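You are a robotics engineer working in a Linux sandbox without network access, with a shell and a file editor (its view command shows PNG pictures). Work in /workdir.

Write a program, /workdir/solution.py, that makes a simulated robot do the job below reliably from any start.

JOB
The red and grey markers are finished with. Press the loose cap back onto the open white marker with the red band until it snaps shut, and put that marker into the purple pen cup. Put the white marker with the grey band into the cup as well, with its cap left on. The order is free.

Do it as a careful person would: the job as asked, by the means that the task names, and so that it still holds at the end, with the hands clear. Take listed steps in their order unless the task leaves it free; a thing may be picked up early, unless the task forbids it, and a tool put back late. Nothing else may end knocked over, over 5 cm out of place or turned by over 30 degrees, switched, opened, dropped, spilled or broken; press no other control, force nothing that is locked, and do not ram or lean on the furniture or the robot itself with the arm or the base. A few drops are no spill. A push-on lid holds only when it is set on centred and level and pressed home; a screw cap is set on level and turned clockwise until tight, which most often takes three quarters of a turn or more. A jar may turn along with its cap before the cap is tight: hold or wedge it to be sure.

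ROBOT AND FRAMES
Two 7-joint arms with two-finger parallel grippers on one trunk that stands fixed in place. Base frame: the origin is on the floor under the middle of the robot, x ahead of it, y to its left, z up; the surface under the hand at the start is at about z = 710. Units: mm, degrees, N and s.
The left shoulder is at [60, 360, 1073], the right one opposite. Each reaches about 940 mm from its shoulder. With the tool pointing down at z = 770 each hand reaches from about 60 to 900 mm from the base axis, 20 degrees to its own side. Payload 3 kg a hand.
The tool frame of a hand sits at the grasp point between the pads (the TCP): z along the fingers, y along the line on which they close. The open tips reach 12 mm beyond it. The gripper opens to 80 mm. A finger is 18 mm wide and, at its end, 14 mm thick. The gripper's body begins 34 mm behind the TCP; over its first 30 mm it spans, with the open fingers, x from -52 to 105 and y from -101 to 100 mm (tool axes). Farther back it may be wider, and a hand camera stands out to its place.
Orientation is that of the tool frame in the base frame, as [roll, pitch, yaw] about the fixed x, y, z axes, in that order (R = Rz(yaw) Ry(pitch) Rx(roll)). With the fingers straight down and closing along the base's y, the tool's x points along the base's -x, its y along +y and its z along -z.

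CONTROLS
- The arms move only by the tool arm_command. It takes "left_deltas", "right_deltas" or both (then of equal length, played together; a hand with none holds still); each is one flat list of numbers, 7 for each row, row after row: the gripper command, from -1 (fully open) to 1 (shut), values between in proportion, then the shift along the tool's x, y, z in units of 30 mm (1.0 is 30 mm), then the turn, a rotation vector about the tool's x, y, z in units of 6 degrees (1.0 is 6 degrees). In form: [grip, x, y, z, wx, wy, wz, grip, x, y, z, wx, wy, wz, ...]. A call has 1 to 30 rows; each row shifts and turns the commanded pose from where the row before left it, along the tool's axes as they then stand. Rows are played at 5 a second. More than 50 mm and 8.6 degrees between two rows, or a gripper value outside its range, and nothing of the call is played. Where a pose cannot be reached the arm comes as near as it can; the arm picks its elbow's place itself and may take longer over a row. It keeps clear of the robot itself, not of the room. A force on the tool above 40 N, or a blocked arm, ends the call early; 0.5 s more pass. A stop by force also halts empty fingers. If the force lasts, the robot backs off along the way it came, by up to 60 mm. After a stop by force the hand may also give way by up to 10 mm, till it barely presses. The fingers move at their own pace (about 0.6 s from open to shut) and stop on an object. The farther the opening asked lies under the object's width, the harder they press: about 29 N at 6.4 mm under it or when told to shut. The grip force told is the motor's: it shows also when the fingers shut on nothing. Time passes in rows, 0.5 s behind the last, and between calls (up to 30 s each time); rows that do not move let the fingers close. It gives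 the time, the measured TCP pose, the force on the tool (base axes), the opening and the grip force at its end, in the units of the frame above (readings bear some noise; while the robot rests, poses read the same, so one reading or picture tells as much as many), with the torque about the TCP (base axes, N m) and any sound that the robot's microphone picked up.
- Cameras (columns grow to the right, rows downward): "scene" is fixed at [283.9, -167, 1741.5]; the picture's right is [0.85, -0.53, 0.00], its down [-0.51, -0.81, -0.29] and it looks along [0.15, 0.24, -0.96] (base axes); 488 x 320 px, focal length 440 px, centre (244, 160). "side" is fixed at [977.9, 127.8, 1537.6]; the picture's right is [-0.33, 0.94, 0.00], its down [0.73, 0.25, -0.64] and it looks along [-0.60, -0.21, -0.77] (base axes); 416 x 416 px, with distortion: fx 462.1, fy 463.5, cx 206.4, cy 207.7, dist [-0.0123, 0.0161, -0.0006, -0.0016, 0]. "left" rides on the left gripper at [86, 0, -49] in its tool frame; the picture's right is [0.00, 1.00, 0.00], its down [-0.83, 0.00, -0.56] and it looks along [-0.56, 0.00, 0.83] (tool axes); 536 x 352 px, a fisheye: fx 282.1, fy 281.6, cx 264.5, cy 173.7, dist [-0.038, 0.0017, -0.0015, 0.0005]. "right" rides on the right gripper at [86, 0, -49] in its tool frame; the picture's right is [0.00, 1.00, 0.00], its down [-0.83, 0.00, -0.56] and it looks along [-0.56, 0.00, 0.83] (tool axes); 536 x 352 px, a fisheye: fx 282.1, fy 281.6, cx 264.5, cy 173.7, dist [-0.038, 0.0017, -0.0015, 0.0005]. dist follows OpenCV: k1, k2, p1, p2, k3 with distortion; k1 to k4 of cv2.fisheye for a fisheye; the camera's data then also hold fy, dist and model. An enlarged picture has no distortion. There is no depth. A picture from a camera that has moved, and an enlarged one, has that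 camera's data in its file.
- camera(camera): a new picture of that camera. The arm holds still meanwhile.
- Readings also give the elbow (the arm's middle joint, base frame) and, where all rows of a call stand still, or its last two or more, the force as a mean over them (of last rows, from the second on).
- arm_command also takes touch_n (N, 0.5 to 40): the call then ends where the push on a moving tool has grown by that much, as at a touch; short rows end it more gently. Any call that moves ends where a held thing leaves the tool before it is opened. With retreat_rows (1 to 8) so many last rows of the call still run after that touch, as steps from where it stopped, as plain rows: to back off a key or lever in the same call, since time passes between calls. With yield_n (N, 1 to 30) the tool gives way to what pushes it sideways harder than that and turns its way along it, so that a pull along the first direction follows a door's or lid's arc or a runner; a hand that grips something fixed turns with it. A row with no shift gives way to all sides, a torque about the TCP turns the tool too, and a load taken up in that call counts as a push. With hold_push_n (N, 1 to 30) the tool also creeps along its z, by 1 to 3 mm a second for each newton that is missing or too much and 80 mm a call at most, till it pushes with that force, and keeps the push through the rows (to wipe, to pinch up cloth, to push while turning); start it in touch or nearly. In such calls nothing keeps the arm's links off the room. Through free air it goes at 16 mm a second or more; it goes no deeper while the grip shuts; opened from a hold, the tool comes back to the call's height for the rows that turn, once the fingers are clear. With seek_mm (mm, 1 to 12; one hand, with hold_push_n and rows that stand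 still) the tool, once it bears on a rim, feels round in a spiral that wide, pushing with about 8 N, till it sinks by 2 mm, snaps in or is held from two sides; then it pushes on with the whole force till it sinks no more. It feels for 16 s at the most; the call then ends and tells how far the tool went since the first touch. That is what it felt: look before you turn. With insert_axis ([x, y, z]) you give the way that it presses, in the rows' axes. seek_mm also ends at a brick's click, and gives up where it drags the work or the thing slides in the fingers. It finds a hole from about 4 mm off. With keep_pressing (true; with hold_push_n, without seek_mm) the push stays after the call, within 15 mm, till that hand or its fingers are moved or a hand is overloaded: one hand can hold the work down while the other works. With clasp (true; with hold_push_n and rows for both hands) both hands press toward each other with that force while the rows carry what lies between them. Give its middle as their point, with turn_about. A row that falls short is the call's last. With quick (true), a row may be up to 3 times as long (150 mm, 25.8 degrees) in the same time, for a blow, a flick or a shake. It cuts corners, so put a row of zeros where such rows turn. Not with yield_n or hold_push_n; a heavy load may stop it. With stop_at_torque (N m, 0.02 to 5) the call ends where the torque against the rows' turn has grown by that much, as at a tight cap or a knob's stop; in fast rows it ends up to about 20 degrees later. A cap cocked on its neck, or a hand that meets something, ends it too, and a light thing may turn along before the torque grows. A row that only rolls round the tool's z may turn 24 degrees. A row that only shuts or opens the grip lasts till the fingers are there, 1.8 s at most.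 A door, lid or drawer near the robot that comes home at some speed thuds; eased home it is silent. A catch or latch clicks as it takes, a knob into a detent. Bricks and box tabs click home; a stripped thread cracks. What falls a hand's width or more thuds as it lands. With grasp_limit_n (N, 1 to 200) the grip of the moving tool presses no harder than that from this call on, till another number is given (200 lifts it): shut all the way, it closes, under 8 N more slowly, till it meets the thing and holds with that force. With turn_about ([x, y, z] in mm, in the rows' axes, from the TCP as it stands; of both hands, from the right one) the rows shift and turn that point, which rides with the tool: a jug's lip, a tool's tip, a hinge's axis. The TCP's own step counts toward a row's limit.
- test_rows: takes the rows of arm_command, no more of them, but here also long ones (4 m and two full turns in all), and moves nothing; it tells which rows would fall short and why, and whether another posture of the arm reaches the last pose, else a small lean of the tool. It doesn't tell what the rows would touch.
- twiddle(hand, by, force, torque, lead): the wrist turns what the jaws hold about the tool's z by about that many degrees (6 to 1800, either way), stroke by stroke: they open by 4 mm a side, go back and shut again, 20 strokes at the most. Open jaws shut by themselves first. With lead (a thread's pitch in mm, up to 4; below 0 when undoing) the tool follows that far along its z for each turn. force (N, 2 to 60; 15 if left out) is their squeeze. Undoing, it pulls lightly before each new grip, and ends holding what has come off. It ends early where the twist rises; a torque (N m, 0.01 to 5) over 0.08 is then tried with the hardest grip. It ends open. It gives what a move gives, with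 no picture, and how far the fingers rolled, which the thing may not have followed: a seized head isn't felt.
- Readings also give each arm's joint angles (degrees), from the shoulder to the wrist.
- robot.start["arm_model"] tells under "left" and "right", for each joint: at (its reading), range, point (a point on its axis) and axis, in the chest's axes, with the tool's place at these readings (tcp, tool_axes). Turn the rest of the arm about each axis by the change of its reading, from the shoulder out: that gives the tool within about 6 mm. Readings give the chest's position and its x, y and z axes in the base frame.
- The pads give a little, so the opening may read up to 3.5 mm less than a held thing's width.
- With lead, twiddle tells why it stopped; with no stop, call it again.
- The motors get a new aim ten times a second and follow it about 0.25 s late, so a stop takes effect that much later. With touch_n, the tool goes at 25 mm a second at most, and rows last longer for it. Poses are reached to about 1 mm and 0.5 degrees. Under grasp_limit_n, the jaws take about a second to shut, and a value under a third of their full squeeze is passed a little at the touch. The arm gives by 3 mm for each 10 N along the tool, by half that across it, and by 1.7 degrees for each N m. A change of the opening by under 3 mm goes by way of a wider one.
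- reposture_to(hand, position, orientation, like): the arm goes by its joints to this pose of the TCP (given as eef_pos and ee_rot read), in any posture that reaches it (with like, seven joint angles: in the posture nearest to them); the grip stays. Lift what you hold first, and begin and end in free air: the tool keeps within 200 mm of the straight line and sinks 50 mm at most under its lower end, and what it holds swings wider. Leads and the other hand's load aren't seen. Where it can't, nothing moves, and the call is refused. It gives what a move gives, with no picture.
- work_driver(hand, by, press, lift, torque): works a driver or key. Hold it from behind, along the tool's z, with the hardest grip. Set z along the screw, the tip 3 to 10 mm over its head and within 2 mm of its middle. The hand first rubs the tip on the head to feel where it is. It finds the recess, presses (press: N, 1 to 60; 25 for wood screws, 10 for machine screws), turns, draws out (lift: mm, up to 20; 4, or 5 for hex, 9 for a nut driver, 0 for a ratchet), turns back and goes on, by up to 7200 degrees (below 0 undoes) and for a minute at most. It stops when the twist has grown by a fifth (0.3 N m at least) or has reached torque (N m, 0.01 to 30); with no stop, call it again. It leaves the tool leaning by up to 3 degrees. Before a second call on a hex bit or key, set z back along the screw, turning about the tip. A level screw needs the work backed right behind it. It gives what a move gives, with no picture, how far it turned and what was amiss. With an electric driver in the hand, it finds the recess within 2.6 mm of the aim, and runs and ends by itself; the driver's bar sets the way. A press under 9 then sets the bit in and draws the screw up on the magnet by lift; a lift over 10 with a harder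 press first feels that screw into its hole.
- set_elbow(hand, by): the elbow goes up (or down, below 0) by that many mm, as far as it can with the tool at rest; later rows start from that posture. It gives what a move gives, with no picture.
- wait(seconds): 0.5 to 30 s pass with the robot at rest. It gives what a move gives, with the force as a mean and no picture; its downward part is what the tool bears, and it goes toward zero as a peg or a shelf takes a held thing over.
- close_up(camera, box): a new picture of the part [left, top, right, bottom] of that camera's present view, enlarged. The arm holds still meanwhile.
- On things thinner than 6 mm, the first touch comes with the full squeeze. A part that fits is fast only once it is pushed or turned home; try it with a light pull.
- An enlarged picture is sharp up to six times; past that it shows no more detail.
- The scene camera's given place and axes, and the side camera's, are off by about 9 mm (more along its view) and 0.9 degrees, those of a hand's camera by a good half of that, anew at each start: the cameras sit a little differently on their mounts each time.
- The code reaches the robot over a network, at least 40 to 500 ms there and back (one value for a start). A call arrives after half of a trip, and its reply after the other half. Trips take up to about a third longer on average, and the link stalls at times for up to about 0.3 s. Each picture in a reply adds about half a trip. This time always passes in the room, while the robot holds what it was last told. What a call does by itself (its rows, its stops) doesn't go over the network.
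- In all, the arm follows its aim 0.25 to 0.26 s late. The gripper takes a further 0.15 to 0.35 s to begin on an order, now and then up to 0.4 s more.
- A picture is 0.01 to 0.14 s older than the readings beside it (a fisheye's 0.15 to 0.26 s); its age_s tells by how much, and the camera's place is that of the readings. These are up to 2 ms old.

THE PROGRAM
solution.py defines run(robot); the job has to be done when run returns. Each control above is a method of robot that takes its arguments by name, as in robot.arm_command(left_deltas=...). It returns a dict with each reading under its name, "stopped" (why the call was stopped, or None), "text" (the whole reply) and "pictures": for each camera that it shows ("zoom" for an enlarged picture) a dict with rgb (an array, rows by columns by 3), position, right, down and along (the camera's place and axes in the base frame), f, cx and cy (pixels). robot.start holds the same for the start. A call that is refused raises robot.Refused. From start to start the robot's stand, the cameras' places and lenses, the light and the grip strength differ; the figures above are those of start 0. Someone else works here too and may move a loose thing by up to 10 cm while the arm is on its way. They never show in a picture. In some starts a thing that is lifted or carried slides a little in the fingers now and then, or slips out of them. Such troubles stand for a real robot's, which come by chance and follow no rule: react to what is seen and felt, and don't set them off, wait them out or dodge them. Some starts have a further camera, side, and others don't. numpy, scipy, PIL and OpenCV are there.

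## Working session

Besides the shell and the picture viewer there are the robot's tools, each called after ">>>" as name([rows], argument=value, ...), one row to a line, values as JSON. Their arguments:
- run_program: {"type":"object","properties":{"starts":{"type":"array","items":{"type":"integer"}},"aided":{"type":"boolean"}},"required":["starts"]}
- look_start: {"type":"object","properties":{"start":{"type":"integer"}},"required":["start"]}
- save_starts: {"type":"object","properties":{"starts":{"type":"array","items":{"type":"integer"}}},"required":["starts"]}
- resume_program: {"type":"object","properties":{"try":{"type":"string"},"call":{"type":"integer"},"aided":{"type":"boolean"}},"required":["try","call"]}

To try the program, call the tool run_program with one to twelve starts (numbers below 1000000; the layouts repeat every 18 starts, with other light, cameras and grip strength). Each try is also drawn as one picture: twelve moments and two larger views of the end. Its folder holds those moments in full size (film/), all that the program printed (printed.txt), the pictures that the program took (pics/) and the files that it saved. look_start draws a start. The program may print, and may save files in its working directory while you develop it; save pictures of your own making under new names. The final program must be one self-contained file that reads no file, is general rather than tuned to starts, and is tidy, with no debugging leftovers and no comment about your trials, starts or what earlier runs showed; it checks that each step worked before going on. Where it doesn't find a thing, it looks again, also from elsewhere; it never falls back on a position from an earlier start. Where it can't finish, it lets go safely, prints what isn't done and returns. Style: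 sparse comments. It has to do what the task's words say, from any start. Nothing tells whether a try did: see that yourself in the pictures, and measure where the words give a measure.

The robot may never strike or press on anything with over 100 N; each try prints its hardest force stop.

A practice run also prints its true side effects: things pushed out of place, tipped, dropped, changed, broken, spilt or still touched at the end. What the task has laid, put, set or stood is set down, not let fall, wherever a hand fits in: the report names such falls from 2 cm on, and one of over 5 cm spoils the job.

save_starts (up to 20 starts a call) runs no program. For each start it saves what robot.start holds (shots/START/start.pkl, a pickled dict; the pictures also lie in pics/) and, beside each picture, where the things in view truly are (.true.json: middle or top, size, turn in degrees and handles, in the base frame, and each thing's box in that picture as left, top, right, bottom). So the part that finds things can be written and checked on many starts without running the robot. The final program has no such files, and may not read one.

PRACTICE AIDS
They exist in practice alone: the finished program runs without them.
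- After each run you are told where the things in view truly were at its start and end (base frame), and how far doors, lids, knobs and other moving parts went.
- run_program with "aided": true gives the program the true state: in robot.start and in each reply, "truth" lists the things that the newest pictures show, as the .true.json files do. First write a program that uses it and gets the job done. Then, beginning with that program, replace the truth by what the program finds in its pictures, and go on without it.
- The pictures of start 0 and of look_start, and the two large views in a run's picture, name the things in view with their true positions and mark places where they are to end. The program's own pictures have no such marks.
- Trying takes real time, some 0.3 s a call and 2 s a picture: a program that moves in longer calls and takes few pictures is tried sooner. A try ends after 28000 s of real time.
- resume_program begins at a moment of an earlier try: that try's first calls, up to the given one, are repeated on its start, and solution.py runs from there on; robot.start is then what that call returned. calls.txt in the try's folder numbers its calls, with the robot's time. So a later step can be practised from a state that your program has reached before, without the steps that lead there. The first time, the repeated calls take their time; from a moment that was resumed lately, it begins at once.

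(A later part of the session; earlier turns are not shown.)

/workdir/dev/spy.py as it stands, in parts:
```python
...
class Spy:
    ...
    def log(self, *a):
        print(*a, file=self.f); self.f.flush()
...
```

>>> run_program(starts=[13,14,15,16,17,18,19,20,21,22,23,24], aided=true)

```text
start 13: the program ran to its end; ended at 205 s after 122 calls; force stops 0; side effects: none; picture: runs/009_start13/film.png
truly, at the start (base frame, mm): red marker middle [681.0, -131.0, 716.0], turned -127.0 degrees; pen cup middle [432.0, 111.0, 759.0], turned -90.0 degrees; grey marker middle [330.0, -34.0, 716.0], turned -92.0 degrees; lilac marker cap middle [465.0, 131.0, 820.0], turned -154.0 degrees; mint green marker cap middle [451.0, 123.0, 823.0], turned -139.0 degrees; pine green marker cap middle [463.0, 90.0, 826.0], turned 106.0 degrees; salmon marker cap middle [451.0, 80.0, 829.0], turned 79.0 degrees; yellow marker cap middle [438.0, 72.0, 825.0], turned 84.0 degrees; light blue marker cap middle [397.0, 117.0, 831.0], turned 27.0 degrees; turquoise marker cap middle [423.0, 74.0, 825.0], turned 101.0 degrees; pine green marker middle [456.0, 109.0, 775.0], turned 106.0 degrees; orchid pink marker cap middle [403.0, 87.0, 819.0], turned 62.0 degrees; salmon marker middle [455.0, 94.0, 777.0], turned 79.0 degrees; lilac marker middle [443.0, 118.0, 772.0], turned -154.0 degrees; yellow marker middle [442.0, 93.0, 775.0], turned 84.0 degrees; mint green marker middle [435.0, 107.0, 774.0], turned -139.0 degrees
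truly, at the end (base frame, mm): red marker middle [673.0, -146.0, 716.0], turned -26.0 degrees; pen cup middle [432.0, 111.0, 759.0], turned -90.0 degrees; grey marker middle [625.0, -66.0, 716.0], turned 95.0 degrees; pine green marker cap middle [464.0, 91.0, 826.0], turned 106.0 degrees; salmon marker cap middle [452.0, 81.0, 829.0], turned 80.0 degrees; mint green marker cap middle [452.0, 123.0, 823.0], turned -139.0 degrees; lilac marker cap middle [466.0, 131.0, 820.0], turned -153.0 degrees; yellow marker cap middle [439.0, 73.0, 825.0], turned 84.0 degrees; turquoise marker cap middle [424.0, 73.0, 824.0], turned 101.0 degrees; light blue marker cap middle [397.0, 117.0, 831.0], turned 27.0 degrees; orchid pink marker cap middle [403.0, 87.0, 818.0], turned 61.0 degrees; salmon marker middle [455.0, 95.0, 777.0], turned 80.0 degrees; pine green marker middle [457.0, 109.0, 776.0], turned 106.0 degrees; yellow marker middle [442.0, 93.0, 775.0], turned 84.0 degrees; lilac marker middle [443.0, 118.0, 772.0], turned -153.0 degrees; mint green marker middle [435.0, 107.0, 774.0], turned -139.0 degrees

start 14: the program ran to its end; ended at 224 s after 127 calls; force stops 0; side effects: none; picture: runs/009_start14/film.png
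truly, at the start (base frame, mm): red marker middle [681.0, -181.0, 716.0], turned -127.0 degrees; pen cup middle [432.0, 61.0, 759.0], turned -90.0 degrees; grey marker middle [330.0, -84.0, 716.0], turned -92.0 degrees; lilac marker cap middle [465.0, 81.0, 820.0], turned -154.0 degrees; mint green marker cap middle [451.0, 73.0, 823.0], turned -139.0 degrees; pine green marker cap middle [463.0, 41.0, 826.0], turned 106.0 degrees; salmon marker cap middle [451.0, 30.0, 829.0], turned 79.0 degrees; yellow marker cap middle [438.0, 22.0, 825.0], turned 84.0 degrees; light blue marker cap middle [396.0, 67.0, 831.0], turned 27.0 degrees; striped drawing middle [402.0, -276.0, 711.0]; turquoise marker cap middle [423.0, 24.0, 825.0], turned 101.0 degrees; pine green marker middle [456.0, 59.0, 775.0], turned 106.0 degrees; salmon marker middle [455.0, 44.0, 777.0], turned 79.0 degrees; lilac marker middle [443.0, 68.0, 772.0], turned -154.0 degrees; orchid pink marker cap middle [403.0, 37.0, 819.0], turned 62.0 degrees; yellow marker middle [442.0, 43.0, 775.0], turned 84.0 degrees
truly, at the end (base frame, mm): red marker middle [446.0, 86.0, 778.0], turned -113.0 degrees; pen cup middle [433.0, 61.0, 759.0], turned -89.0 degrees; grey marker middle [420.0, 88.0, 778.0], turned -62.0 degrees; pine green marker cap middle [464.0, 41.0, 828.0], turned 102.0 degrees; red marker cap middle [447.0, 96.0, 831.0], turned -114.0 degrees; salmon marker cap middle [452.0, 30.0, 829.0], turned 85.0 degrees; mint green marker cap middle [452.0, 71.0, 824.0], turned -142.0 degrees; lilac marker cap middle [468.0, 79.0, 821.0], turned -162.0 degrees; yellow marker cap middle [440.0, 23.0, 826.0], turned 86.0 degrees; grey marker cap middle [417.0, 93.0, 832.0], turned -62.0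 degrees; turquoise marker cap middle [425.0, 24.0, 826.0], turned 107.0 degrees; light blue marker cap middle [399.0, 47.0, 829.0], turned 13.0 degrees; orchid pink marker cap middle [403.0, 38.0, 820.0], turned 65.0 degrees; pine green marker middle [460.0, 58.0, 776.0], turned 102.0 degrees; salmon marker middle [456.0, 45.0, 777.0], turned 85.0 degrees; yellow marker middle [443.0, 42.0, 775.0], turned 86.0 degrees

start 15: the program ran to its end; ended at 229 s after 129 calls; force stops 0; side effects: none; picture: runs/009_start15/film.png
truly, at the start (base frame, mm): red marker middle [681.0, -131.0, 716.0], turned -127.0 degrees; pen cup middle [432.0, 111.0, 759.0], turned -90.0 degrees; grey marker middle [330.0, -34.0, 716.0], turned -92.0 degrees; lilac marker cap middle [465.0, 131.0, 820.0], turned -154.0 degrees; mint green marker cap middle [451.0, 123.0, 823.0], turned -139.0 degrees; pine green marker cap middle [463.0, 91.0, 826.0], turned 106.0 degrees; light blue marker cap middle [396.0, 117.0, 831.0], turned 27.0 degrees; salmon marker cap middle [451.0, 80.0, 829.0], turned 79.0 degrees; yellow marker cap middle [438.0, 72.0, 825.0], turned 84.0 degrees; turquoise marker cap middle [423.0, 74.0, 825.0], turned 101.0 degrees; orchid pink marker cap middle [403.0, 87.0, 819.0], turned 62.0 degrees; pine green marker middle [456.0, 109.0, 775.0], turned 106.0 degrees; salmon marker middle [455.0, 94.0, 777.0], turned 79.0 degrees; lilac marker middle [443.0, 118.0, 772.0], turned -154.0 degrees; light blue marker middle [407.0, 123.0, 777.0], turned 27.0 degrees; mint green marker middle [435.0, 107.0, 774.0], turned -139.0 degrees
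truly, at the end (base frame, mm): red marker middle [447.0, 135.0, 778.0], turned -111.0 degrees; pen cup middle [433.0, 111.0, 759.0], turned -90.0 degrees; grey marker middle [418.0, 135.0, 778.0], turned -63.0 degrees; pine green marker cap middle [464.0, 91.0, 828.0], turned 103.0 degrees; red marker cap middle [448.0, 144.0, 831.0], turned -111.0 degrees; salmon marker cap middle [452.0, 80.0, 829.0], turned 83.0 degrees; mint green marker cap middle [452.0, 121.0, 824.0], turned -146.0 degrees; lilac marker cap middle [468.0, 128.0, 821.0], turned -163.0 degrees; yellow marker cap middle [440.0, 72.0, 826.0], turned 80.0 degrees; grey marker cap middle [415.0, 142.0, 832.0], turned -63.0 degrees; turquoise marker cap middle [425.0, 73.0, 826.0], turned 97.0 degrees; light blue marker cap middle [400.0, 95.0, 829.0], turned 9.0 degrees; orchid pink marker cap middle [404.0, 86.0, 820.0], turned 68.0 degrees; pine green marker middle [460.0, 107.0, 776.0], turned 103.0 degrees; salmon marker middle [456.0, 94.0, 777.0], turned 83.0 degrees; yellow marker middle [444.0, 92.0, 775.0], turned 80.0 degrees
truly, parts that move: table drawer slides from 0 (shut) to 300 (open) mm: 0 at the start, 0 to 0 on the way, 0 at the end

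start 16: the program ran to its end; ended at 253 s after 128 calls; force stops 0; side effects: none; picture: runs/009_start16/film.png
truly, at the start (base frame, mm): red marker middle [681.0, -181.0, 716.0], turned -127.0 degrees; pen cup middle [432.0, 61.0, 759.0], turned -90.0 degrees; grey marker middle [330.0, -84.0, 716.0], turned -92.0 degrees; lilac marker cap middle [465.0, 81.0, 820.0], turned -154.0 degrees; mint green marker cap middle [451.0, 73.0, 823.0], turned -139.0 degrees; pine green marker cap middle [463.0, 41.0, 826.0], turned 106.0 degrees; salmon marker cap middle [451.0, 30.0, 829.0], turned 79.0 degrees; light blue marker cap middle [396.0, 67.0, 831.0], turned 27.0 degrees; yellow marker cap middle [438.0, 22.0, 825.0], turned 84.0 degrees; turquoise marker cap middle [423.0, 24.0, 825.0], turned 101.0 degrees; orchid pink marker cap middle [403.0, 37.0, 819.0], turned 62.0 degrees; pine green marker middle [456.0, 59.0, 775.0], turned 106.0 degrees; salmon marker middle [455.0, 44.0, 777.0], turned 79.0 degrees; lilac marker middle [443.0, 68.0, 772.0], turned -154.0 degrees; light blue marker middle [407.0, 73.0, 777.0], turned 27.0 degrees; yellow marker middle [442.0, 43.0, 775.0], turned 84.0 degrees
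truly, at the end (base frame, mm): red marker middle [660.0, -187.0, 716.0], turned 17.0 degrees; pen cup middle [433.0, 60.0, 759.0], turned -90.0 degrees; grey marker middle [419.0, 86.0, 778.0], turned -63.0 degrees; pine green marker cap middle [463.0, 40.0, 827.0], turned 102.0 degrees; salmon marker cap middle [451.0, 29.0, 829.0], turned 82.0 degrees; mint green marker cap middle [452.0, 71.0, 824.0], turned -143.0 degrees; lilac marker cap middle [467.0, 78.0, 821.0], turned -169.0 degrees; yellow marker cap middle [439.0, 22.0, 826.0], turned 79.0 degrees; grey marker cap middle [415.0, 92.0, 832.0], turned -63.0 degrees; turquoise marker cap middle [423.0, 23.0, 826.0], turned 109.0 degrees; light blue marker cap middle [398.0, 47.0, 829.0], turned 26.0 degrees; orchid pink marker cap middle [403.0, 37.0, 819.0], turned 72.0 degrees; pine green marker middle [459.0, 57.0, 776.0], turned 102.0 degrees; salmon marker middle [455.0, 43.0, 777.0], turned 82.0 degrees; yellow marker middle [443.0, 41.0, 775.0], turned 79.0 degrees; lilac marker middle [445.0, 65.0, 773.0], turned -169.0 degrees
truly, parts that move: table drawer slides from 0 (shut) to 300 (open) mm: 0 at the start, 0 to 0 on the way, 0 at the end

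start 17: the program ran to its end; ended at 230 s after 125 calls; force stops 0; side effects: none; picture: runs/009_start17/film.png
truly, at the start (base frame, mm): red marker middle [681.0, -181.0, 716.0], turned -127.0 degrees; pen cup middle [432.0, 61.0, 759.0], turned -90.0 degrees; grey marker middle [330.0, -84.0, 716.0], turned -92.0 degrees; lilac marker cap middle [465.0, 81.0, 820.0], turned -154.0 degrees; mint green marker cap middle [451.0, 73.0, 823.0], turned -139.0 degrees; pine green marker cap middle [463.0, 40.0, 826.0], turned 106.0 degrees; salmon marker cap middle [451.0, 30.0, 829.0], turned 79.0 degrees; light blue marker cap middle [396.0, 67.0, 831.0], turned 27.0 degrees; yellow marker cap middle [438.0, 22.0, 825.0], turned 84.0 degrees; turquoise marker cap middle [423.0, 24.0, 825.0], turned 101.0 degrees; orchid pink marker cap middle [403.0, 37.0, 819.0], turned 62.0 degrees; pine green marker middle [456.0, 59.0, 775.0], turned 106.0 degrees; lilac marker middle [443.0, 68.0, 772.0], turned -154.0 degrees; salmon marker middle [455.0, 44.0, 777.0], turned 79.0 degrees; mint green marker middle [435.0, 57.0, 774.0], turned -139.0 degrees; light blue marker middle [407.0, 73.0, 777.0], turned 27.0 degrees
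truly, at the end (base frame, mm): red marker middle [669.0, -184.0, 716.0], turned 17.0 degrees; pen cup middle [433.0, 60.0, 759.0], turned -90.0 degrees; grey marker middle [420.0, 88.0, 778.0], turned -63.0 degrees; pine green marker cap middle [463.0, 39.0, 826.0], turned 108.0 degrees; salmon marker cap middle [450.0, 29.0, 829.0], turned 82.0 degrees; mint green marker cap middle [451.0, 72.0, 824.0], turned -140.0 degrees; lilac marker cap middle [466.0, 80.0, 821.0], turned -168.0 degrees; yellow marker cap middle [438.0, 22.0, 825.0], turned 81.0 degrees; grey marker cap middle [418.0, 93.0, 832.0], turned -63.0 degrees; turquoise marker cap middle [423.0, 24.0, 826.0], turned 111.0 degrees; light blue marker cap middle [397.0, 49.0, 829.0], turned 28.0 degrees; orchid pink marker cap middle [402.0, 38.0, 820.0], turned 72.0 degrees; salmon marker middle [455.0, 43.0, 777.0], turned 82.0 degrees; pine green marker middle [457.0, 58.0, 775.0], turned 108.0 degrees; yellow marker middle [442.0, 42.0, 775.0], turned 81.0 degrees; lilac marker middle [444.0, 66.0, 773.0], turned -168.0 degrees
truly, parts that move: table drawer slides from 0 (shut) to 300 (open) mm: 0 at the start, 0 to 0 on the way, 0 at the end

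start 18: the program ran to its end; ended at 223 s after 126 calls; force stops 0; side effects: none; picture: runs/009_start18/film.png
truly, at the start (base frame, mm): red marker middle [681.0, -81.0, 716.0], turned -127.0 degrees; pen cup middle [432.0, 161.0, 759.0], turned -90.0 degrees; grey marker middle [330.0, 16.0, 716.0], turned -92.0 degrees; mint green marker cap middle [451.0, 173.0, 823.0], turned -139.0 degrees; lilac marker cap middle [465.0, 181.0, 820.0], turned -154.0 degrees; light blue marker cap middle [396.0, 167.0, 831.0], turned 27.0 degrees; pine green marker cap middle [463.0, 141.0, 826.0], turned 106.0 degrees; salmon marker cap middle [451.0, 130.0, 829.0], turned 79.0 degrees; yellow marker cap middle [438.0, 122.0, 825.0], turned 84.0 degrees; turquoise marker cap middle [423.0, 124.0, 825.0], turned 101.0 degrees; orchid pink marker cap middle [403.0, 137.0, 819.0], turned 62.0 degrees; light blue marker middle [407.0, 173.0, 777.0], turned 27.0 degrees; pine green marker middle [456.0, 159.0, 775.0], turned 106.0 degrees; lilac marker middle [443.0, 168.0, 772.0], turned -154.0 degrees; salmon marker middle [455.0, 144.0, 777.0], turned 79.0 degrees; mint green marker middle [435.0, 157.0, 774.0], turned -139.0 degrees
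truly, at the end (base frame, mm): red marker middle [448.0, 186.0, 778.0], turned -85.0 degrees; pen cup middle [432.0, 161.0, 759.0], turned -90.0 degrees; grey marker middle [427.0, 185.0, 777.0], turned -157.0 degrees; red marker cap middle [453.0, 188.0, 832.0], turned -86.0 degrees; pine green marker cap middle [462.0, 140.0, 826.0], turned 101.0 degrees; salmon marker cap middle [451.0, 130.0, 829.0], turned 79.0 degrees; mint green marker cap middle [453.0, 172.0, 823.0], turned -138.0 degrees; lilac marker cap middle [465.0, 181.0, 820.0], turned -153.0 degrees; yellow marker cap middle [438.0, 123.0, 825.0], turned 84.0 degrees; grey marker cap middle [417.0, 195.0, 829.0], turned -157.0 degrees; turquoise marker cap middle [423.0, 124.0, 825.0], turned 100.0 degrees; light blue marker cap middle [397.0, 161.0, 831.0], turned 46.0 degrees; orchid pink marker cap middle [404.0, 136.0, 819.0], turned 58.0 degrees; salmon marker middle [455.0, 144.0, 777.0], turned 79.0 degrees; pine green marker middle [457.0, 159.0, 775.0], turned 101.0 degrees; yellow marker middle [442.0, 143.0, 775.0], turned 84.0 degrees
truly, parts that move: table drawer slides from 0 (shut) to 300 (open) mm: 0 at the start, 0 to 0 on the way, 0 at the end

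start 19: the program ran to its end; ended at 220 s after 126 calls; force stops 0; side effects: none; picture: runs/009_start19/film.png
truly, at the start (base frame, mm): red marker middle [681.0, -131.0, 716.0], turned -127.0 degrees; pen cup middle [432.0, 111.0, 759.0], turned -90.0 degrees; grey marker middle [330.0, -34.0, 716.0], turned -92.0 degrees; lilac marker cap middle [465.0, 131.0, 820.0], turned -154.0 degrees; mint green marker cap middle [451.0, 123.0, 823.0], turned -139.0 degrees; pine green marker cap middle [463.0, 90.0, 826.0], turned 106.0 degrees; salmon marker cap middle [451.0, 80.0, 829.0], turned 79.0 degrees; light blue marker cap middle [397.0, 117.0, 831.0], turned 27.0 degrees; yellow marker cap middle [438.0, 72.0, 825.0], turned 84.0 degrees; turquoise marker cap middle [423.0, 74.0, 825.0], turned 101.0 degrees; pine green marker middle [456.0, 109.0, 775.0], turned 106.0 degrees; orchid pink marker cap middle [403.0, 87.0, 819.0], turned 62.0 degrees; salmon marker middle [455.0, 94.0, 777.0], turned 79.0 degrees; lilac marker middle [443.0, 118.0, 772.0], turned -154.0 degrees; yellow marker middle [442.0, 93.0, 775.0], turned 84.0 degrees; mint green marker middle [435.0, 107.0, 774.0], turned -139.0 degrees
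truly, at the end (base frame, mm): red marker middle [434.0, 135.0, 777.0], turned -105.0 degrees; pen cup middle [432.0, 109.0, 759.0], turned -90.0 degrees; grey marker middle [420.0, 137.0, 778.0], turned -61.0 degrees; pine green marker cap middle [462.0, 88.0, 827.0], turned 106.0 degrees; salmon marker cap middle [450.0, 78.0, 829.0], turned 86.0 degrees; mint green marker cap middle [451.0, 119.0, 824.0], turned -145.0 degrees; lilac marker cap middle [466.0, 127.0, 821.0], turned -169.0 degrees; yellow marker cap middle [437.0, 71.0, 826.0], turned 80.0 degrees; red marker cap middle [427.0, 147.0, 830.0], turned -105.0 degrees; grey marker cap middle [416.0, 141.0, 832.0], turned -61.0 degrees; turquoise marker cap middle [422.0, 73.0, 826.0], turned 105.0 degrees; light blue marker cap middle [397.0, 99.0, 829.0], turned 30.0 degrees; orchid pink marker cap middle [400.0, 88.0, 823.0], turned 66.0 degrees; pine green marker middle [458.0, 106.0, 776.0], turned 106.0 degrees; salmon marker middle [454.0, 93.0, 777.0], turned 86.0 degrees; yellow marker middle [442.0, 90.0, 775.0], turned 80.0 degrees
truly, parts that move: table drawer slides from 0 (shut) to 300 (open) mm: 0 at the start, 0 to 0 on the way, 0 at the end

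start 20: the program ran to its end; ended at 190 s after 126 calls; force stops 0; side effects: none; picture: runs/009_start20/film.png
truly, at the start (base frame, mm): red marker middle [681.0, -181.0, 716.0], turned -127.0 degrees; pen cup middle [432.0, 61.0, 759.0], turned -90.0 degrees; grey marker middle [330.0, -84.0, 716.0], turned -92.0 degrees; lilac marker cap middle [465.0, 81.0, 820.0], turned -154.0 degrees; mint green marker cap middle [451.0, 73.0, 823.0], turned -139.0 degrees; pine green marker cap middle [463.0, 41.0, 826.0], turned 106.0 degrees; light blue marker cap middle [396.0, 67.0, 831.0], turned 27.0 degrees; salmon marker cap middle [451.0, 30.0, 829.0], turned 79.0 degrees; yellow marker cap middle [438.0, 22.0, 825.0], turned 84.0 degrees; turquoise marker cap middle [423.0, 24.0, 825.0], turned 101.0 degrees; orchid pink marker cap middle [403.0, 37.0, 819.0], turned 62.0 degrees; pine green marker middle [456.0, 59.0, 775.0], turned 106.0 degrees; lilac marker middle [443.0, 68.0, 772.0], turned -154.0 degrees; salmon marker middle [455.0, 44.0, 777.0], turned 79.0 degrees; light blue marker middle [407.0, 73.0, 777.0], turned 27.0 degrees; mint green marker middle [435.0, 57.0, 774.0], turned -139.0 degrees
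truly, at the end (base frame, mm): red marker middle [441.0, 88.0, 778.0], turned -108.0 degrees; pen cup middle [432.0, 62.0, 759.0], turned -91.0 degrees; grey marker middle [386.0, 151.0, 716.0], turned -69.0 degrees; pine green marker cap middle [462.0, 40.0, 826.0], turned 104.0 degrees; salmon marker cap middle [450.0, 30.0, 829.0], turned 78.0 degrees; red marker cap middle [444.0, 96.0, 831.0], turned -107.0 degrees; mint green marker cap middle [451.0, 74.0, 823.0], turned -140.0 degrees; lilac marker cap middle [465.0, 82.0, 820.0], turned -154.0 degrees; yellow marker cap middle [437.0, 23.0, 825.0], turned 83.0 degrees; turquoise marker cap middle [422.0, 25.0, 825.0], turned 99.0 degrees; light blue marker cap middle [397.0, 67.0, 831.0], turned 36.0 degrees; orchid pink marker cap middle [403.0, 37.0, 819.0], turned 53.0 degrees; salmon marker middle [454.0, 45.0, 777.0], turned 78.0 degrees; pine green marker middle [456.0, 59.0, 775.0], turned 104.0 degrees; yellow marker middle [441.0, 44.0, 775.0], turned 83.0 degrees; lilac marker middle [443.0, 68.0, 772.0], turned -154.0 degrees
truly, parts that move: table drawer slides from 0 (shut) to 300 (open) mm: 0 at the start, 0 to 0 on the way, 0 at the end

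start 21: the program ran to its end; ended at 234 s after 127 calls; force stops 0; side effects: marker grey/cap was dropped, not set down; picture: runs/009_start21/film.png
truly, at the start (base frame, mm): red marker middle [681.0, -81.0, 716.0], turned -127.0 degrees; pen cup middle [432.0, 161.0, 759.0], turned -90.0 degrees; grey marker middle [330.0, 16.0, 716.0], turned -92.0 degrees; lilac marker cap middle [465.0, 181.0, 820.0], turned -154.0 degrees; mint green marker cap middle [451.0, 173.0, 823.0], turned -139.0 degrees; pine green marker cap middle [463.0, 140.0, 826.0], turned 106.0 degrees; salmon marker cap middle [451.0, 130.0, 829.0], turned 79.0 degrees; yellow marker cap middle [438.0, 122.0, 825.0], turned 84.0 degrees; light blue marker cap middle [397.0, 167.0, 831.0], turned 27.0 degrees; turquoise marker cap middle [423.0, 124.0, 825.0], turned 101.0 degrees; orchid pink marker cap middle [403.0, 137.0, 819.0], turned 62.0 degrees; rose pink marker cap middle [503.0, -11.0, 716.0], turned 101.0 degrees; emerald green marker cap middle [517.0, -3.0, 716.0], turned 103.0 degrees; striped drawing middle [402.0, -177.0, 711.0]; mauve marker cap middle [463.0, -5.0, 716.0], turned 148.0 degrees; cornflower blue marker cap middle [474.0, 2.0, 716.0], turned 31.0 degrees
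truly, at the end (base frame, mm): red marker middle [443.0, 188.0, 778.0], turned -86.0 degrees; pen cup middle [432.0, 161.0, 759.0], turned -90.0 degrees; grey marker middle [430.0, 184.0, 777.0], turned -131.0 degrees; pine green marker cap middle [462.0, 139.0, 826.0], turned 104.0 degrees; red marker cap middle [443.0, 194.0, 832.0], turned -86.0 degrees; salmon marker cap middle [450.0, 129.0, 829.0], turned 80.0 degrees; mint green marker cap middle [451.0, 172.0, 824.0], turned -138.0 degrees; lilac marker cap middle [466.0, 180.0, 820.0], turned -155.0 degrees; yellow marker cap middle [437.0, 122.0, 825.0], turned 83.0 degrees; grey marker cap middle [424.0, 197.0, 829.0], turned -131.0 degrees; turquoise marker cap middle [422.0, 124.0, 825.0], turned 101.0 degrees; light blue marker cap middle [396.0, 153.0, 829.0], turned 39.0 degrees; orchid pink marker cap middle [403.0, 136.0, 819.0], turned 60.0 degrees; salmon marker middle [455.0, 144.0, 777.0], turned 80.0 degrees; pine green marker middle [458.0, 159.0, 775.0], turned 104.0 degrees; yellow marker middle [442.0, 143.0, 775.0], turned 83.0 degrees

start 22: the program ran to its end; ended at 195 s after 123 calls; force stops 0; side effects: none; picture: runs/009_start22/film.png
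truly, at the start (base frame, mm): red marker middle [681.0, -131.0, 716.0], turned -127.0 degrees; pen cup middle [432.0, 111.0, 759.0], turned -90.0 degrees; grey marker middle [330.0, -34.0, 716.0], turned -92.0 degrees; lilac marker cap middle [465.0, 131.0, 820.0], turned -154.0 degrees; mint green marker cap middle [451.0, 123.0, 823.0], turned -139.0 degrees; pine green marker cap middle [463.0, 90.0, 826.0], turned 106.0 degrees; salmon marker cap middle [451.0, 80.0, 829.0], turned 79.0 degrees; yellow marker cap middle [438.0, 72.0, 825.0], turned 84.0 degrees; light blue marker cap middle [397.0, 117.0, 831.0], turned 27.0 degrees; turquoise marker cap middle [423.0, 74.0, 825.0], turned 101.0 degrees; orchid pink marker cap middle [403.0, 87.0, 819.0], turned 62.0 degrees; pine green marker middle [456.0, 109.0, 775.0], turned 106.0 degrees; salmon marker middle [455.0, 94.0, 777.0], turned 79.0 degrees; rose pink marker cap middle [503.0, -61.0, 716.0], turned 101.0 degrees; emerald green marker cap middle [517.0, -53.0, 716.0], turned 103.0 degrees; lilac marker middle [443.0, 118.0, 772.0], turned -154.0 degrees
truly, at the end (base frame, mm): red marker middle [445.0, 136.0, 778.0], turned -111.0 degrees; pen cup middle [434.0, 111.0, 759.0], turned -89.0 degrees; grey marker middle [419.0, 137.0, 778.0], turned -62.0 degrees; pine green marker cap middle [464.0, 91.0, 828.0], turned 104.0 degrees; salmon marker cap middle [453.0, 80.0, 829.0], turned 85.0 degrees; mint green marker cap middle [452.0, 121.0, 824.0], turned -142.0 degrees; red marker cap middle [444.0, 147.0, 831.0], turned -111.0 degrees; lilac marker cap middle [467.0, 130.0, 821.0], turned -166.0 degrees; yellow marker cap middle [441.0, 73.0, 826.0], turned 82.0 degrees; grey marker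 cap middle [416.0, 143.0, 832.0], turned -62.0 degrees; turquoise marker cap middle [426.0, 74.0, 826.0], turned 111.0 degrees; light blue marker cap middle [400.0, 95.0, 829.0], turned 12.0 degrees; orchid pink marker cap middle [404.0, 86.0, 820.0], turned 68.0 degrees; pine green marker middle [460.0, 108.0, 776.0], turned 104.0 degrees; salmon marker middle [457.0, 95.0, 777.0], turned 85.0 degrees; yellow marker middle [444.0, 92.0, 775.0], turned 82.0 degrees
truly, parts that move: table drawer slides from 0 (shut) to 300 (open) mm: 0 at the start, 0 to 0 on the way, 0 at the end

start 23: the program ran to its end; ended at 223 s after 138 calls; force stops 0; side effects: none; picture: runs/009_start23/film.png
truly, at the start (base frame, mm): red marker middle [681.0, -181.0, 716.0], turned -127.0 degrees; pen cup middle [432.0, 61.0, 759.0], turned -90.0 degrees; grey marker middle [330.0, -84.0, 716.0], turned -92.0 degrees; lilac marker cap middle [465.0, 81.0, 820.0], turned -154.0 degrees; pine green marker cap middle [463.0, 41.0, 826.0], turned 106.0 degrees; mint green marker cap middle [451.0, 73.0, 823.0], turned -139.0 degrees; salmon marker cap middle [451.0, 30.0, 829.0], turned 79.0 degrees; yellow marker cap middle [438.0, 22.0, 825.0], turned 84.0 degrees; turquoise marker cap middle [423.0, 24.0, 825.0], turned 101.0 degrees; light blue marker cap middle [396.0, 67.0, 831.0], turned 27.0 degrees; pine green marker middle [456.0, 59.0, 775.0], turned 106.0 degrees; orchid pink marker cap middle [403.0, 37.0, 819.0], turned 62.0 degrees; salmon marker middle [455.0, 44.0, 777.0], turned 79.0 degrees; lilac marker middle [443.0, 68.0, 772.0], turned -154.0 degrees; yellow marker middle [442.0, 43.0, 775.0], turned 84.0 degrees; mint green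 marker middle [435.0, 57.0, 774.0], turned -139.0 degrees
truly, at the end (base frame, mm): red marker middle [620.0, -399.0, 716.0], turned 17.0 degrees; pen cup middle [432.0, 61.0, 759.0], turned -90.0 degrees; grey marker middle [418.0, 86.0, 778.0], turned -63.0 degrees; pine green marker cap middle [463.0, 40.0, 826.0], turned 106.0 degrees; salmon marker cap middle [451.0, 30.0, 829.0], turned 81.0 degrees; mint green marker cap middle [451.0, 72.0, 824.0], turned -140.0 degrees; lilac marker cap middle [466.0, 80.0, 821.0], turned -168.0 degrees; yellow marker cap middle [438.0, 23.0, 825.0], turned 81.0 degrees; grey marker cap middle [414.0, 93.0, 832.0], turned -63.0 degrees; turquoise marker cap middle [423.0, 25.0, 826.0], turned 112.0 degrees; light blue marker cap middle [395.0, 54.0, 830.0], turned 9.0 degrees; orchid pink marker cap middle [401.0, 40.0, 819.0], turned 60.0 degrees; salmon marker middle [455.0, 44.0, 777.0], turned 81.0 degrees; pine green marker middle [456.0, 59.0, 775.0], turned 106.0 degrees; yellow marker middle [442.0, 43.0, 775.0], turned 81.0 degrees; lilac marker middle [444.0, 66.0, 773.0], turned -168.0 degrees

start 24: the program ran to its end; ended at 212 s after 128 calls; force stops 0; side effects: marker grey/cap was dropped, not set down; picture: runs/009_start24/film.png
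truly, at the start (base frame, mm): red marker middle [681.0, -81.0, 716.0], turned -127.0 degrees; pen cup middle [432.0, 161.0, 759.0], turned -90.0 degrees; grey marker middle [330.0, 16.0, 716.0], turned -92.0 degrees; lilac marker cap middle [465.0, 181.0, 820.0], turned -154.0 degrees; mint green marker cap middle [451.0, 173.0, 823.0], turned -139.0 degrees; pine green marker cap middle [463.0, 140.0, 826.0], turned 106.0 degrees; salmon marker cap middle [451.0, 130.0, 829.0], turned 79.0 degrees; yellow marker cap middle [438.0, 122.0, 825.0], turned 84.0 degrees; light blue marker cap middle [397.0, 167.0, 831.0], turned 27.0 degrees; turquoise marker cap middle [423.0, 124.0, 825.0], turned 101.0 degrees; pine green marker middle [456.0, 159.0, 775.0], turned 106.0 degrees; orchid pink marker cap middle [403.0, 137.0, 819.0], turned 62.0 degrees; salmon marker middle [455.0, 144.0, 777.0], turned 79.0 degrees; lilac marker middle [443.0, 168.0, 772.0], turned -154.0 degrees; yellow marker middle [442.0, 143.0, 775.0], turned 84.0 degrees; mint green marker middle [435.0, 157.0, 774.0], turned -139.0 degrees
truly, at the end (base frame, mm): red marker middle [446.0, 185.0, 778.0], turned -108.0 degrees; pen cup middle [432.0, 161.0, 759.0], turned -90.0 degrees; grey marker middle [437.0, 182.0, 796.0], turned -23.0 degrees; grey marker cap middle [446.0, 176.0, 850.0], turned -23.0 degrees; red marker cap middle [452.0, 192.0, 831.0], turned -108.0 degrees; pine green marker cap middle [463.0, 140.0, 826.0], turned 105.0 degrees; salmon marker cap middle [451.0, 130.0, 829.0], turned 79.0 degrees; mint green marker cap middle [452.0, 173.0, 823.0], turned -139.0 degrees; lilac marker cap middle [465.0, 181.0, 820.0], turned -153.0 degrees; yellow marker cap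 middle [438.0, 122.0, 825.0], turned 84.0 degrees; turquoise marker cap middle [423.0, 124.0, 825.0], turned 101.0 degrees; light blue marker cap middle [397.0, 149.0, 828.0], turned 28.0 degrees; orchid pink marker cap middle [403.0, 137.0, 820.0], turned 61.0 degrees; salmon marker middle [455.0, 144.0, 777.0], turned 79.0 degrees; pine green marker middle [457.0, 159.0, 775.0], turned 105.0 degrees; yellow marker middle [442.0, 143.0, 775.0], turned 84.0 degrees
truly, parts that move: table drawer slides from 0 (shut) to 300 (open) mm: 0 at the start, 0 to 0 on the way, 0 at the end
```

```bash
cd /workdir; cat > dev/slips.py <<'E'
import sys,re
for d in sys.argv[1:]:
    print('==',d)
    last={}; lw={}
    for l in open(d+'/log.txt'):
        l=l.rstrip()
        m=re.match(r'\s+INHAND (\w) (.*) \[(.*)\] tilt (.*)',l)
        if m:
            k=(m[1],m[2]); v=[float(x) for x in m[3].split(',')]
            if k not in last or max(abs(a-b) for a,b in zip(v,last[k]))>2.5:
                if k in last or True: print('   ',cur,m[1],m[2],v,m[4])
                last[k]=v
            continue
        cur=' '.join(l.split()[:4])[:28]
        m=re.search(r' ([lr]) (\[.*?\]) w([\d.]+)( F\[.*?\] j\[.*?\])?(.*)',l)
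        if m:
            w=float(m[3])
            if (m[1] in lw and 7<lw[m[1]]<16 and w<7) or (m[5].strip() and 'would meet' not in m[5] and 'as much as was asked' not in m[5]): print(cur,m[1],m[2],w,m[5][:200])
            lw[m[1]]=w
E
python3 dev/slips.py runs/009_start13 runs/009_start16 runs/009_start17 runs/009_start20 runs/009_start23 | cut -c1-230
```

```text
== runs/009_start13
    38 61s camer picture<pick<jo r red marker [-0.7, 0.1, 7.8] 90
39 64s arm_c move<pick<job<r r [681, -130, 843] 0.1  stopped in row 9 (right hand): the held thing left the tool; the commanded pose is now the measured one
    50 80s close close_up<job<ru l red marker cap [0.8, 0.5, 8.2] 0
    102 169s camer picture<pick< l grey marker [-0.0, 0.4, 7.6] 90
    102 169s camer picture<pick< l grey marker cap [-55.0, -0.4, 7.6] 90
104 175s arm_c stage<job<run l [651, -15, 841] 0.0  heard: thud, thud, thud
106 176s arm_c grip<job<run< r [519, -380, 1000] 32.0  stopped in row 1 (left hand): the held thing left the tool; the commanded pose is now the measured one
== runs/009_start16
    38 71s camer picture<pick<jo r red marker [0.0, 0.6, 7.6] 90
39 75s arm_c move<pick<job<r r [680, -181, 886] 0.0  heard: thud stopped in row 11 (right hand): the held thing left the tool; the commanded pose is now the measured one
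    50 94s close close_up<job<ru l red marker cap [-0.0, 0.3, 7.3] 0
    101 192s camer picture<pick< l grey marker [-0.9, 0.2, 8.0] 90
    101 192s camer picture<pick< l grey marker cap [-55.9, -0.7, 8.2] 90
    115 219s close close_up<letg r grey marker [-0.3, -0.9, 63.2] 44
    115 219s close close_up<letg r grey marker cap [0.1, -0.5, 8.8] 44
== runs/009_start17
    38 64s camer picture<pick<jo r red marker [-0.2, 0.3, 7.8] 90
39 67s arm_c move<pick<job<r r [679, -181, 854] 0.0  stopped in row 10 (right hand): the held thing left the tool; the commanded pose is now the measured one
    50 85s close close_up<job<ru l red marker cap [-0.5, 0.4, 7.4] 0
    101 177s camer picture<pick< l grey marker [0.3, -0.3, 6.9] 90
    101 177s camer picture<pick< l grey marker cap [-53.8, -0.2, 7.3] 90
    113 199s close close_up<letg r grey marker [-0.9, 0.5, 63.4] 46
    113 199s close close_up<letg r grey marker cap [-0.7, -0.1, 9.0] 46
== runs/009_start20
    38 52s camer picture<pick<jo r red marker [1.1, -0.3, 8.3] 90
    50 70s close close_up<job<ru l red marker cap [1.3, -0.4, 7.7] 0
    61 87s close close_up<job<ru r red marker cap [-83.1, -0.2, 7.6] 45
    67 97s close close_up<letgo< l red marker [2.0, -0.2, 62.1] 45
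    100 146s camer picture<pick< l grey marker [-0.2, 0.3, 8.1] 90
    100 146s camer picture<pick< l grey marker cap [-55.2, -0.7, 7.7] 90
    115 168s close close_up<letg r grey marker [-0.5, 0.7, 63.7] 45
    115 168s close close_up<letg r grey marker cap [-0.6, -0.2, 9.3] 45
124 187s arm_c move<insert<j r [404, 112, 984] 21.6  heard: thud, thud
== runs/009_start23
    38 61s camer picture<pick<jo r red marker [-0.6, 0.6, 6.9] 90
    50 82s close close_up<job<ru l red marker cap [0.7, -0.2, 8.0] 1
52 88s arm_c move<job<run<_r l [620, 90, 945] 0.1  heard: thud
54 90s arm_c stage<job<run<_ r [620, -400, 928] 11.6  stopped in row 1 (left hand): the held thing left the tool; the commanded pose is now the measured one
56 93s arm_c move<job<run<_r l [671, -46, 937] 0.1  left hand out of reach, approached as far as the arm can: row 8 (row 8: the arm is stretched; short by 23.0 mm and 5.0 degrees)
57 94s arm_c move<job<run<_r l [670, -46, 938] 0.1  left hand out of reach, approached as far as the arm can: row 1 (row 1: the arm is stretched; short by 10.0 mm and 2.0 degrees)
58 95s arm_c move<job<run<_r l [670, -47, 937] 0.1  left hand out of reach, approached as far as the arm can: row 1 (row 1: the arm is stretched; short by 3.0 mm and 1.0 degrees)
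59 96s arm_c move<job<run<_r l [669, -48, 935] 0.1  left hand out of reach, approached as far as the arm can: row 1 (row 1: the arm is stretched; short by 7.0 mm and 1.0 degrees)
61 98s arm_c move<job<run<_r l [669, -49, 936] 0.1  left hand out of reach, approached as far as the arm can: row 2 (row 2: the arm is stretched; short by 4.0 mm and 1.0 degrees)
62 99s arm_c move<job<run<_r l [668, -49, 935] 0.1  left hand out of reach, approached as far as the arm can: row 1 (row 1: the arm is stretched; short by 3.0 mm and 1.0 degrees)
63 100s arm_c move<job<run<_ l [668, -50, 934] 0.1  left hand out of reach, approached as far as the arm can: row 1 (row 1: the arm is stretched; short by 3.0 mm and 1.0 degrees)
64 101s arm_c move<settle<jo l [666, -51, 934] 0.1  left hand out of reach, approached as far as the arm can: row 2 (row 2: the arm is stretched; short by 5.0 mm and 1.0 degrees)
65 103s arm_c move<settle<jo l [664, -53, 933] 0.1  left hand out of reach, approached as far as the arm can: row 5 (row 5: the arm is stretched; short by 3.0 mm and 1.0 degrees)
66 105s arm_c move<settle<jo l [664, -56, 928] 0.1  left hand out of reach, approached as far as the arm can: row 5 (row 5: the arm is stretched; short by 5.0 mm and 1.0 degrees)
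67 106s arm_c move<settle<jo l [663, -56, 929] 0.1  left hand out of reach, approached as far as the arm can: row 2 (row 2: the arm is stretched; short by 4.0 mm and 1.0 degrees)
68 107s arm_c move<settle<jo l [663, -57, 928] 0.1  left hand out of reach, approached as far as the arm can: row 2 (row 2: the arm is stretched; short by 3.0 mm and 1.0 degrees)
69 108s arm_c move<settle<jo l [662, -59, 925] 0.1  left hand out of reach, approached as far as the arm can: row 3 (row 3: the arm is stretched; short by 5.0 mm and 1.0 degrees)
70 110s arm_c move<settle<jo l [662, -59, 925] 0.1  left hand out of reach, approached as far as the arm can: row 2 (row 2: the arm is stretched; short by 4.0 mm and 1.0 degrees)
71 111s arm_c move<settle<jo l [660, -61, 925] 0.1  left hand out of reach, approached as far as the arm can: row 2 (row 2: the arm is stretched; short by 5.0 mm and 1.0 degrees)
72 113s arm_c move<settle<jo l [658, -64, 918] 0.1  left hand out of reach, approached as far as the arm can: row 8 (row 8: the arm is stretched; short by 5.0 mm and 1.0 degrees)
74 115s arm_c move<job<run<_ l [659, -65, 918] 0.1  left hand out of reach, approached as far as the arm can: row 2 (row 2: the arm is stretched; short by 4.0 mm and 1.0 degrees)
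75 116s arm_c move<job<run<_ l [658, -67, 918] 0.1  left hand out of reach, approached as far as the arm can: row 1 (row 1: the arm is stretched; short by 4.0 mm and 1.0 degrees)
76 117s arm_c move<job<run<_ l [658, -67, 918] 0.1  left hand out of reach, approached as far as the arm can: row 1 (row 1: the arm is stretched; short by 3.0 mm and 0.0 degrees)
77 121s arm_c move<job<run<_ l [650, -77, 916] 0.1  left hand out of reach, approached as far as the arm can: row 15 (row 15: the arm is stretched; short by 4.0 mm and 1.0 degrees)
78 122s arm_c move<job<run<_ l [649, -79, 916] 0.1  left hand out of reach, approached as far as the arm can: row 5 (row 5: the arm is stretched; short by 3.0 mm and 0.0 degrees)
79 124s arm_c move<job<run<_ l [647, -81, 914] 0.1  left hand out of reach, approached as far as the arm can: row 3 (row 3: the arm is stretched; short by 4.0 mm and 0.0 degrees)
80 125s arm_c move<job<run<_ l [646, -81, 913] 0.1  left hand out of reach, approached as far as the arm can: row 2 (row 2: the arm is stretched; short by 4.0 mm and 0.0 degrees)
81 126s arm_c move<job<run<_ l [645, -82, 912] 0.1  left hand out of reach, approached as far as the arm can: row 3 (row 3: the arm is stretched; short by 4.0 mm and 0.0 degrees)
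82 128s arm_c move<job<run<_ l [644, -83, 910] 0.1  left hand out of reach, approached as far as the arm can: row 3 (row 3: the arm is stretched; short by 4.0 mm and 0.0 degrees)
83 130s arm_c move<job<run<_ l [643, -86, 906] 0.1  left hand out of reach, approached as far as the arm can: row 8 (row 8: the arm is stretched; short by 3.0 mm and 0.0 degrees)
85 134s arm_c move<job<run<_ l [642, -88, 904] 0.1  left hand out of reach, approached as far as the arm can: row 2 (row 2: the arm is stretched; short by 1.0 mm and 4.0 degrees)
86 135s arm_c grip<letgo<job r [620, -400, 928] 39.6  heard: thud
91 141s arm_c insert<job<run l [640, -87, 951] 0.1  left hand out of reach, approached as far as the arm can: row 3 (row 3: the arm is stretched; short by 31.0 mm and 0.0 degrees)
    114 171s camer picture<pick< l grey marker [-0.2, 0.1, 8.3] 90
    114 171s camer picture<pick< l grey marker cap [-54.2, 0.1, 8.3] 90
    126 193s close close_up<letg r grey marker [-0.0, -1.0, 63.8] 44
    126 193s close close_up<letg r grey marker cap [-0.1, -0.1, 8.6] 44
```

```bash
cd /workdir; for s in 20 21 24; do echo == $s; tail -n 14 runs/009_start$s/log.txt | cut -c1-150 | sed 's/<run.*code//; s/ j\[.*\]//' ; done; for s in 13 16 17 23; do echo == $s; grep -B2 -A1 -m1 -E "thud|left the tool" runs/009_start$s/log.txt | cut -c1-120; done; python3 - <<'E'
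import pickle,numpy as np
for s in (13,16,17,23):
    S=pickle.load(open(f'/workdir/runs/009_start{s}/shots.pkl','rb'))
    seen={}
    for x in S:
        for t in x['truth'] or []:
            if t['name'].startswith(('red','grey marker')):
                c=np.array(t['centre'])
                if c[2]<730 and (t['name'] not in seen or np.linalg.norm(seen[t['name']]-c)>3):
                    seen[t['name']]=c; print(s,x['n'],t['name'],c.round(),t['tilt'])
E
```

```text
== 20
      INHAND r grey marker [-0.5, 0.7, 63.7] tilt 45
      INHAND r grey marker cap [-0.6, -0.2, 9.3] tilt 45
117 174s arm_c park<letgo<job<run l [522, 382, 1001] w39.6 F[-1.0, 0.5, -0.1]
118 177s arm_c insert<job r [406, 112, 991] w11.3 F[0.3, -0.2, 0.3]
119 177s close close_up<insert<job<run r [406, 112, 991] w11.3
      INHAND r grey marker [-0.6, 0.3, 63.9] tilt 7
      INHAND r grey marker cap [-0.5, 0.5, 9.4] tilt 7
120 179s arm_c move<settle<insert<job r [403, 111, 986] w11.3 F[-0.1, 0.3, 0.2]
121 180s arm_c move<settle<insert<job r [404, 111, 985] w11.3 F[0.2, -0.1, -0.7]
122 183s arm_c move<insert<job<run r [407, 106, 925] w11.3 F[-0.6, 0.4, 2.7] stopped in row 8 (right hand): the force 
123 184s arm_c grip<insert<job<run r [407, 104, 926] w21.6 F[-0.4, 0.0, 0.5]
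124 187s arm_c move<insert<job<run r [404, 112, 984] w21.6 F[-0.3, 0.0, -0.1] heard: thud, thud
125 190s arm_c move<job r [474, 61, 930] w21.6 F[-0.3, -0.9, -0.7]
126 190s close close_up<job r [474, 61, 930] w21.6
== 21
116 219s arm_c insert<job r [428, 185, 996] w11.7 F[-0.1, -0.2, 0.4] right hand out of reach, approached 
117 219s close close_up<insert<job<run r [428, 185, 996] w11.7
      INHAND r grey marker [1.5, -0.4, 63.0] tilt 4
      INHAND r grey marker cap [0.9, -0.3, 8.9] tilt 4
118 221s arm_c move<settle<insert<job r [427, 186, 996] w11.7 F[0.6, -0.5, 0.0] right hand out of reach, approached as 
119 222s arm_c move<settle<insert<job r [427, 186, 996] w11.7 F[0.0, -0.4, -0.4] right hand out of reach, approached as
120 224s arm_c move<settle<insert<job r [427, 186, 996] w11.7 F[0.6, -0.3, -0.6] right hand out of reach, approached as
121 225s arm_c move<insert<job<run r [427, 186, 996] w11.7 F[-0.4, 0.9, 0.6] right hand out of reach, approached as far
122 227s arm_c move<insert<job<run r [427, 185, 989] w11.7 F[0.3, -0.5, 0.3] right hand out of reach, approached as far
123 228s arm_c move<insert<job<run r [427, 185, 989] w11.7 F[0.5, -0.1, 0.5] right hand out of reach, approached as far
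124 230s arm_c grip<insert<job<run r [427, 185, 989] w21.4 F[-0.5, -1.0, 0.0]
125 231s arm_c move<insert<job<run r [427, 185, 989] w21.4 F[-0.3, -0.3, 0.5] right hand out of reach, approached as fa
126 234s arm_c move<job r [475, 161, 930] w21.4 F[0.1, -0.2, 0.3]
127 234s close close_up<job r [475, 161, 930] w21.4
== 24
117 198s arm_c insert<job r [429, 186, 995] w11.5 F[-0.5, 0.4, 0.3] right hand out of reach, approached a
118 198s close close_up<insert<job<run r [429, 186, 995] w11.5
      INHAND r grey marker [0.2, 0.5, 63.0] tilt 4
      INHAND r grey marker cap [0.5, 0.3, 8.9] tilt 4
119 201s arm_c move<settle<insert<job r [429, 186, 995] w11.5 F[0.0, -0.1, -0.2] right hand out of reach, approached as
120 202s arm_c move<settle<insert<job r [429, 186, 995] w11.5 F[-0.7, -0.1, 0.0] right hand out of reach, approached as
121 203s arm_c move<settle<insert<job r [429, 186, 995] w11.5 F[-0.6, 0.3, 0.2] right hand out of reach, approached as 
122 204s arm_c move<insert<job<run r [428, 186, 994] w11.5 F[0.3, -0.1, -0.7] right hand out of reach, approached as fa
123 206s arm_c move<insert<job<run r [429, 186, 990] w11.5 F[-0.1, 0.2, -0.7] right hand out of reach, approached as fa
124 207s arm_c move<insert<job<run r [429, 186, 990] w11.5 F[-0.5, -0.3, -0.5] right hand out of reach, approached as f
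125 208s arm_c grip<insert<job<run r [429, 186, 990] w21.6 F[-0.5, -0.3, -0.1]
126 209s arm_c move<insert<job<run r [429, 186, 990] w21.6 F[-0.5, 0.9, -0.6] right hand out of reach, approached as fa
127 212s arm_c move<job r [475, 161, 931] w21.6 F[-0.7, 0.2, -0.6]
128 212s close close_up<job r [475, 161, 931] w21.6
== 13
38 61s camer picture<pick<job<run r [680, -132, 724] w11.5
      INHAND r red marker [-0.7, 0.1, 7.8] tilt 90
39 64s arm_c move<pick<job<run r [681, -130, 843] w0.1 F[-0.3, -1.1, 0.2] j[6, 38, 16, 101, -14, 43, 12] stopped in row 
40 66s arm_c move<job<run<_run_code r [620, -349, 930] w0.1 F[0.2, -0.4, -0.2] j[-14, 13, 15, 124, -4, 43, -13]
== 16
38 71s camer picture<pick<job<run r [681, -182, 724] w11.6
      INHAND r red marker [0.0, 0.6, 7.6] tilt 90
39 75s arm_c move<pick<job<run r [680, -181, 886] w0.0 F[0.3, 0.1, 0.2] j[2, 31, 16, 105, -11, 45, 6] heard: thud stoppe
40 78s arm_c move<job<run<_run_code r [620, -400, 930] w0.0 F[-0.3, -0.2, -0.5] j[-16, 13, 12, 124, -4, 43, -19]
== 17
38 64s camer picture<pick<job<run r [681, -181, 724] w11.2
      INHAND r red marker [-0.2, 0.3, 7.8] tilt 90
39 67s arm_c move<pick<job<run r [679, -181, 854] w0.0 F[0.7, -0.4, 1.4] j[2, 34, 15, 106, -12, 42, 7] stopped in row 10
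40 70s arm_c move<job<run<_run_code r [620, -401, 927] w0.0 F[0.1, 0.1, -0.8] j[-17, 14, 13, 124, -4, 43, -18]
== 23
      INHAND l red marker cap [0.7, -0.2, 8.0] tilt 1
51 85s arm_c move<job<run<_run_code l [620, -71, 785] w11.7 F[-0.2, 0.5, 0.3] j[29, 50, 10, 86, -11, 44, 44]
52 88s arm_c move<job<run<_run_code l [620, 90, 945] w0.1 F[0.1, 0.6, 0.6] j[15, 21, 11, 110, -5, 50, 29] heard: thud
53 88s close close_up<job<run<_run_code l [620, 90, 945] w0.1
13 3 red marker [ 681. -131.  716.] 90
13 3 grey marker [330. -34. 716.] 90
13 3 red marker cap [620. -21. 725.] 0
13 7 grey marker cap [331. -89. 716.] 90
13 44 red marker [ 671. -136.  716.] 90
13 105 red marker [ 673. -146.  716.] 90
13 105 grey marker [625. -66. 716.] 90
13 105 grey marker cap [ 625. -121.  716.] 90
16 3 red marker [ 681. -181.  716.] 90
16 3 grey marker [330. -84. 716.] 90
16 3 red marker cap [620. -71. 725.] 0
16 7 grey marker cap [ 331. -139.  716.] 90
16 44 red marker [ 660. -187.  716.] 90
17 3 red marker [ 681. -181.  716.] 90
17 3 grey marker [330. -84. 716.] 90
17 3 red marker cap [620. -71. 725.] 0
17 7 grey marker cap [ 331. -139.  716.] 90
17 44 red marker [ 669. -184.  716.] 90
23 3 red marker [ 681. -181.  716.] 90
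23 3 grey marker [330. -84. 716.] 90
23 3 red marker cap [620. -71. 725.] 0
23 7 grey marker cap [ 331. -139.  716.] 90
23 60 red marker cap [808.  45. 715.] 90
23 88 red marker [ 620. -399.  716.] 90
```

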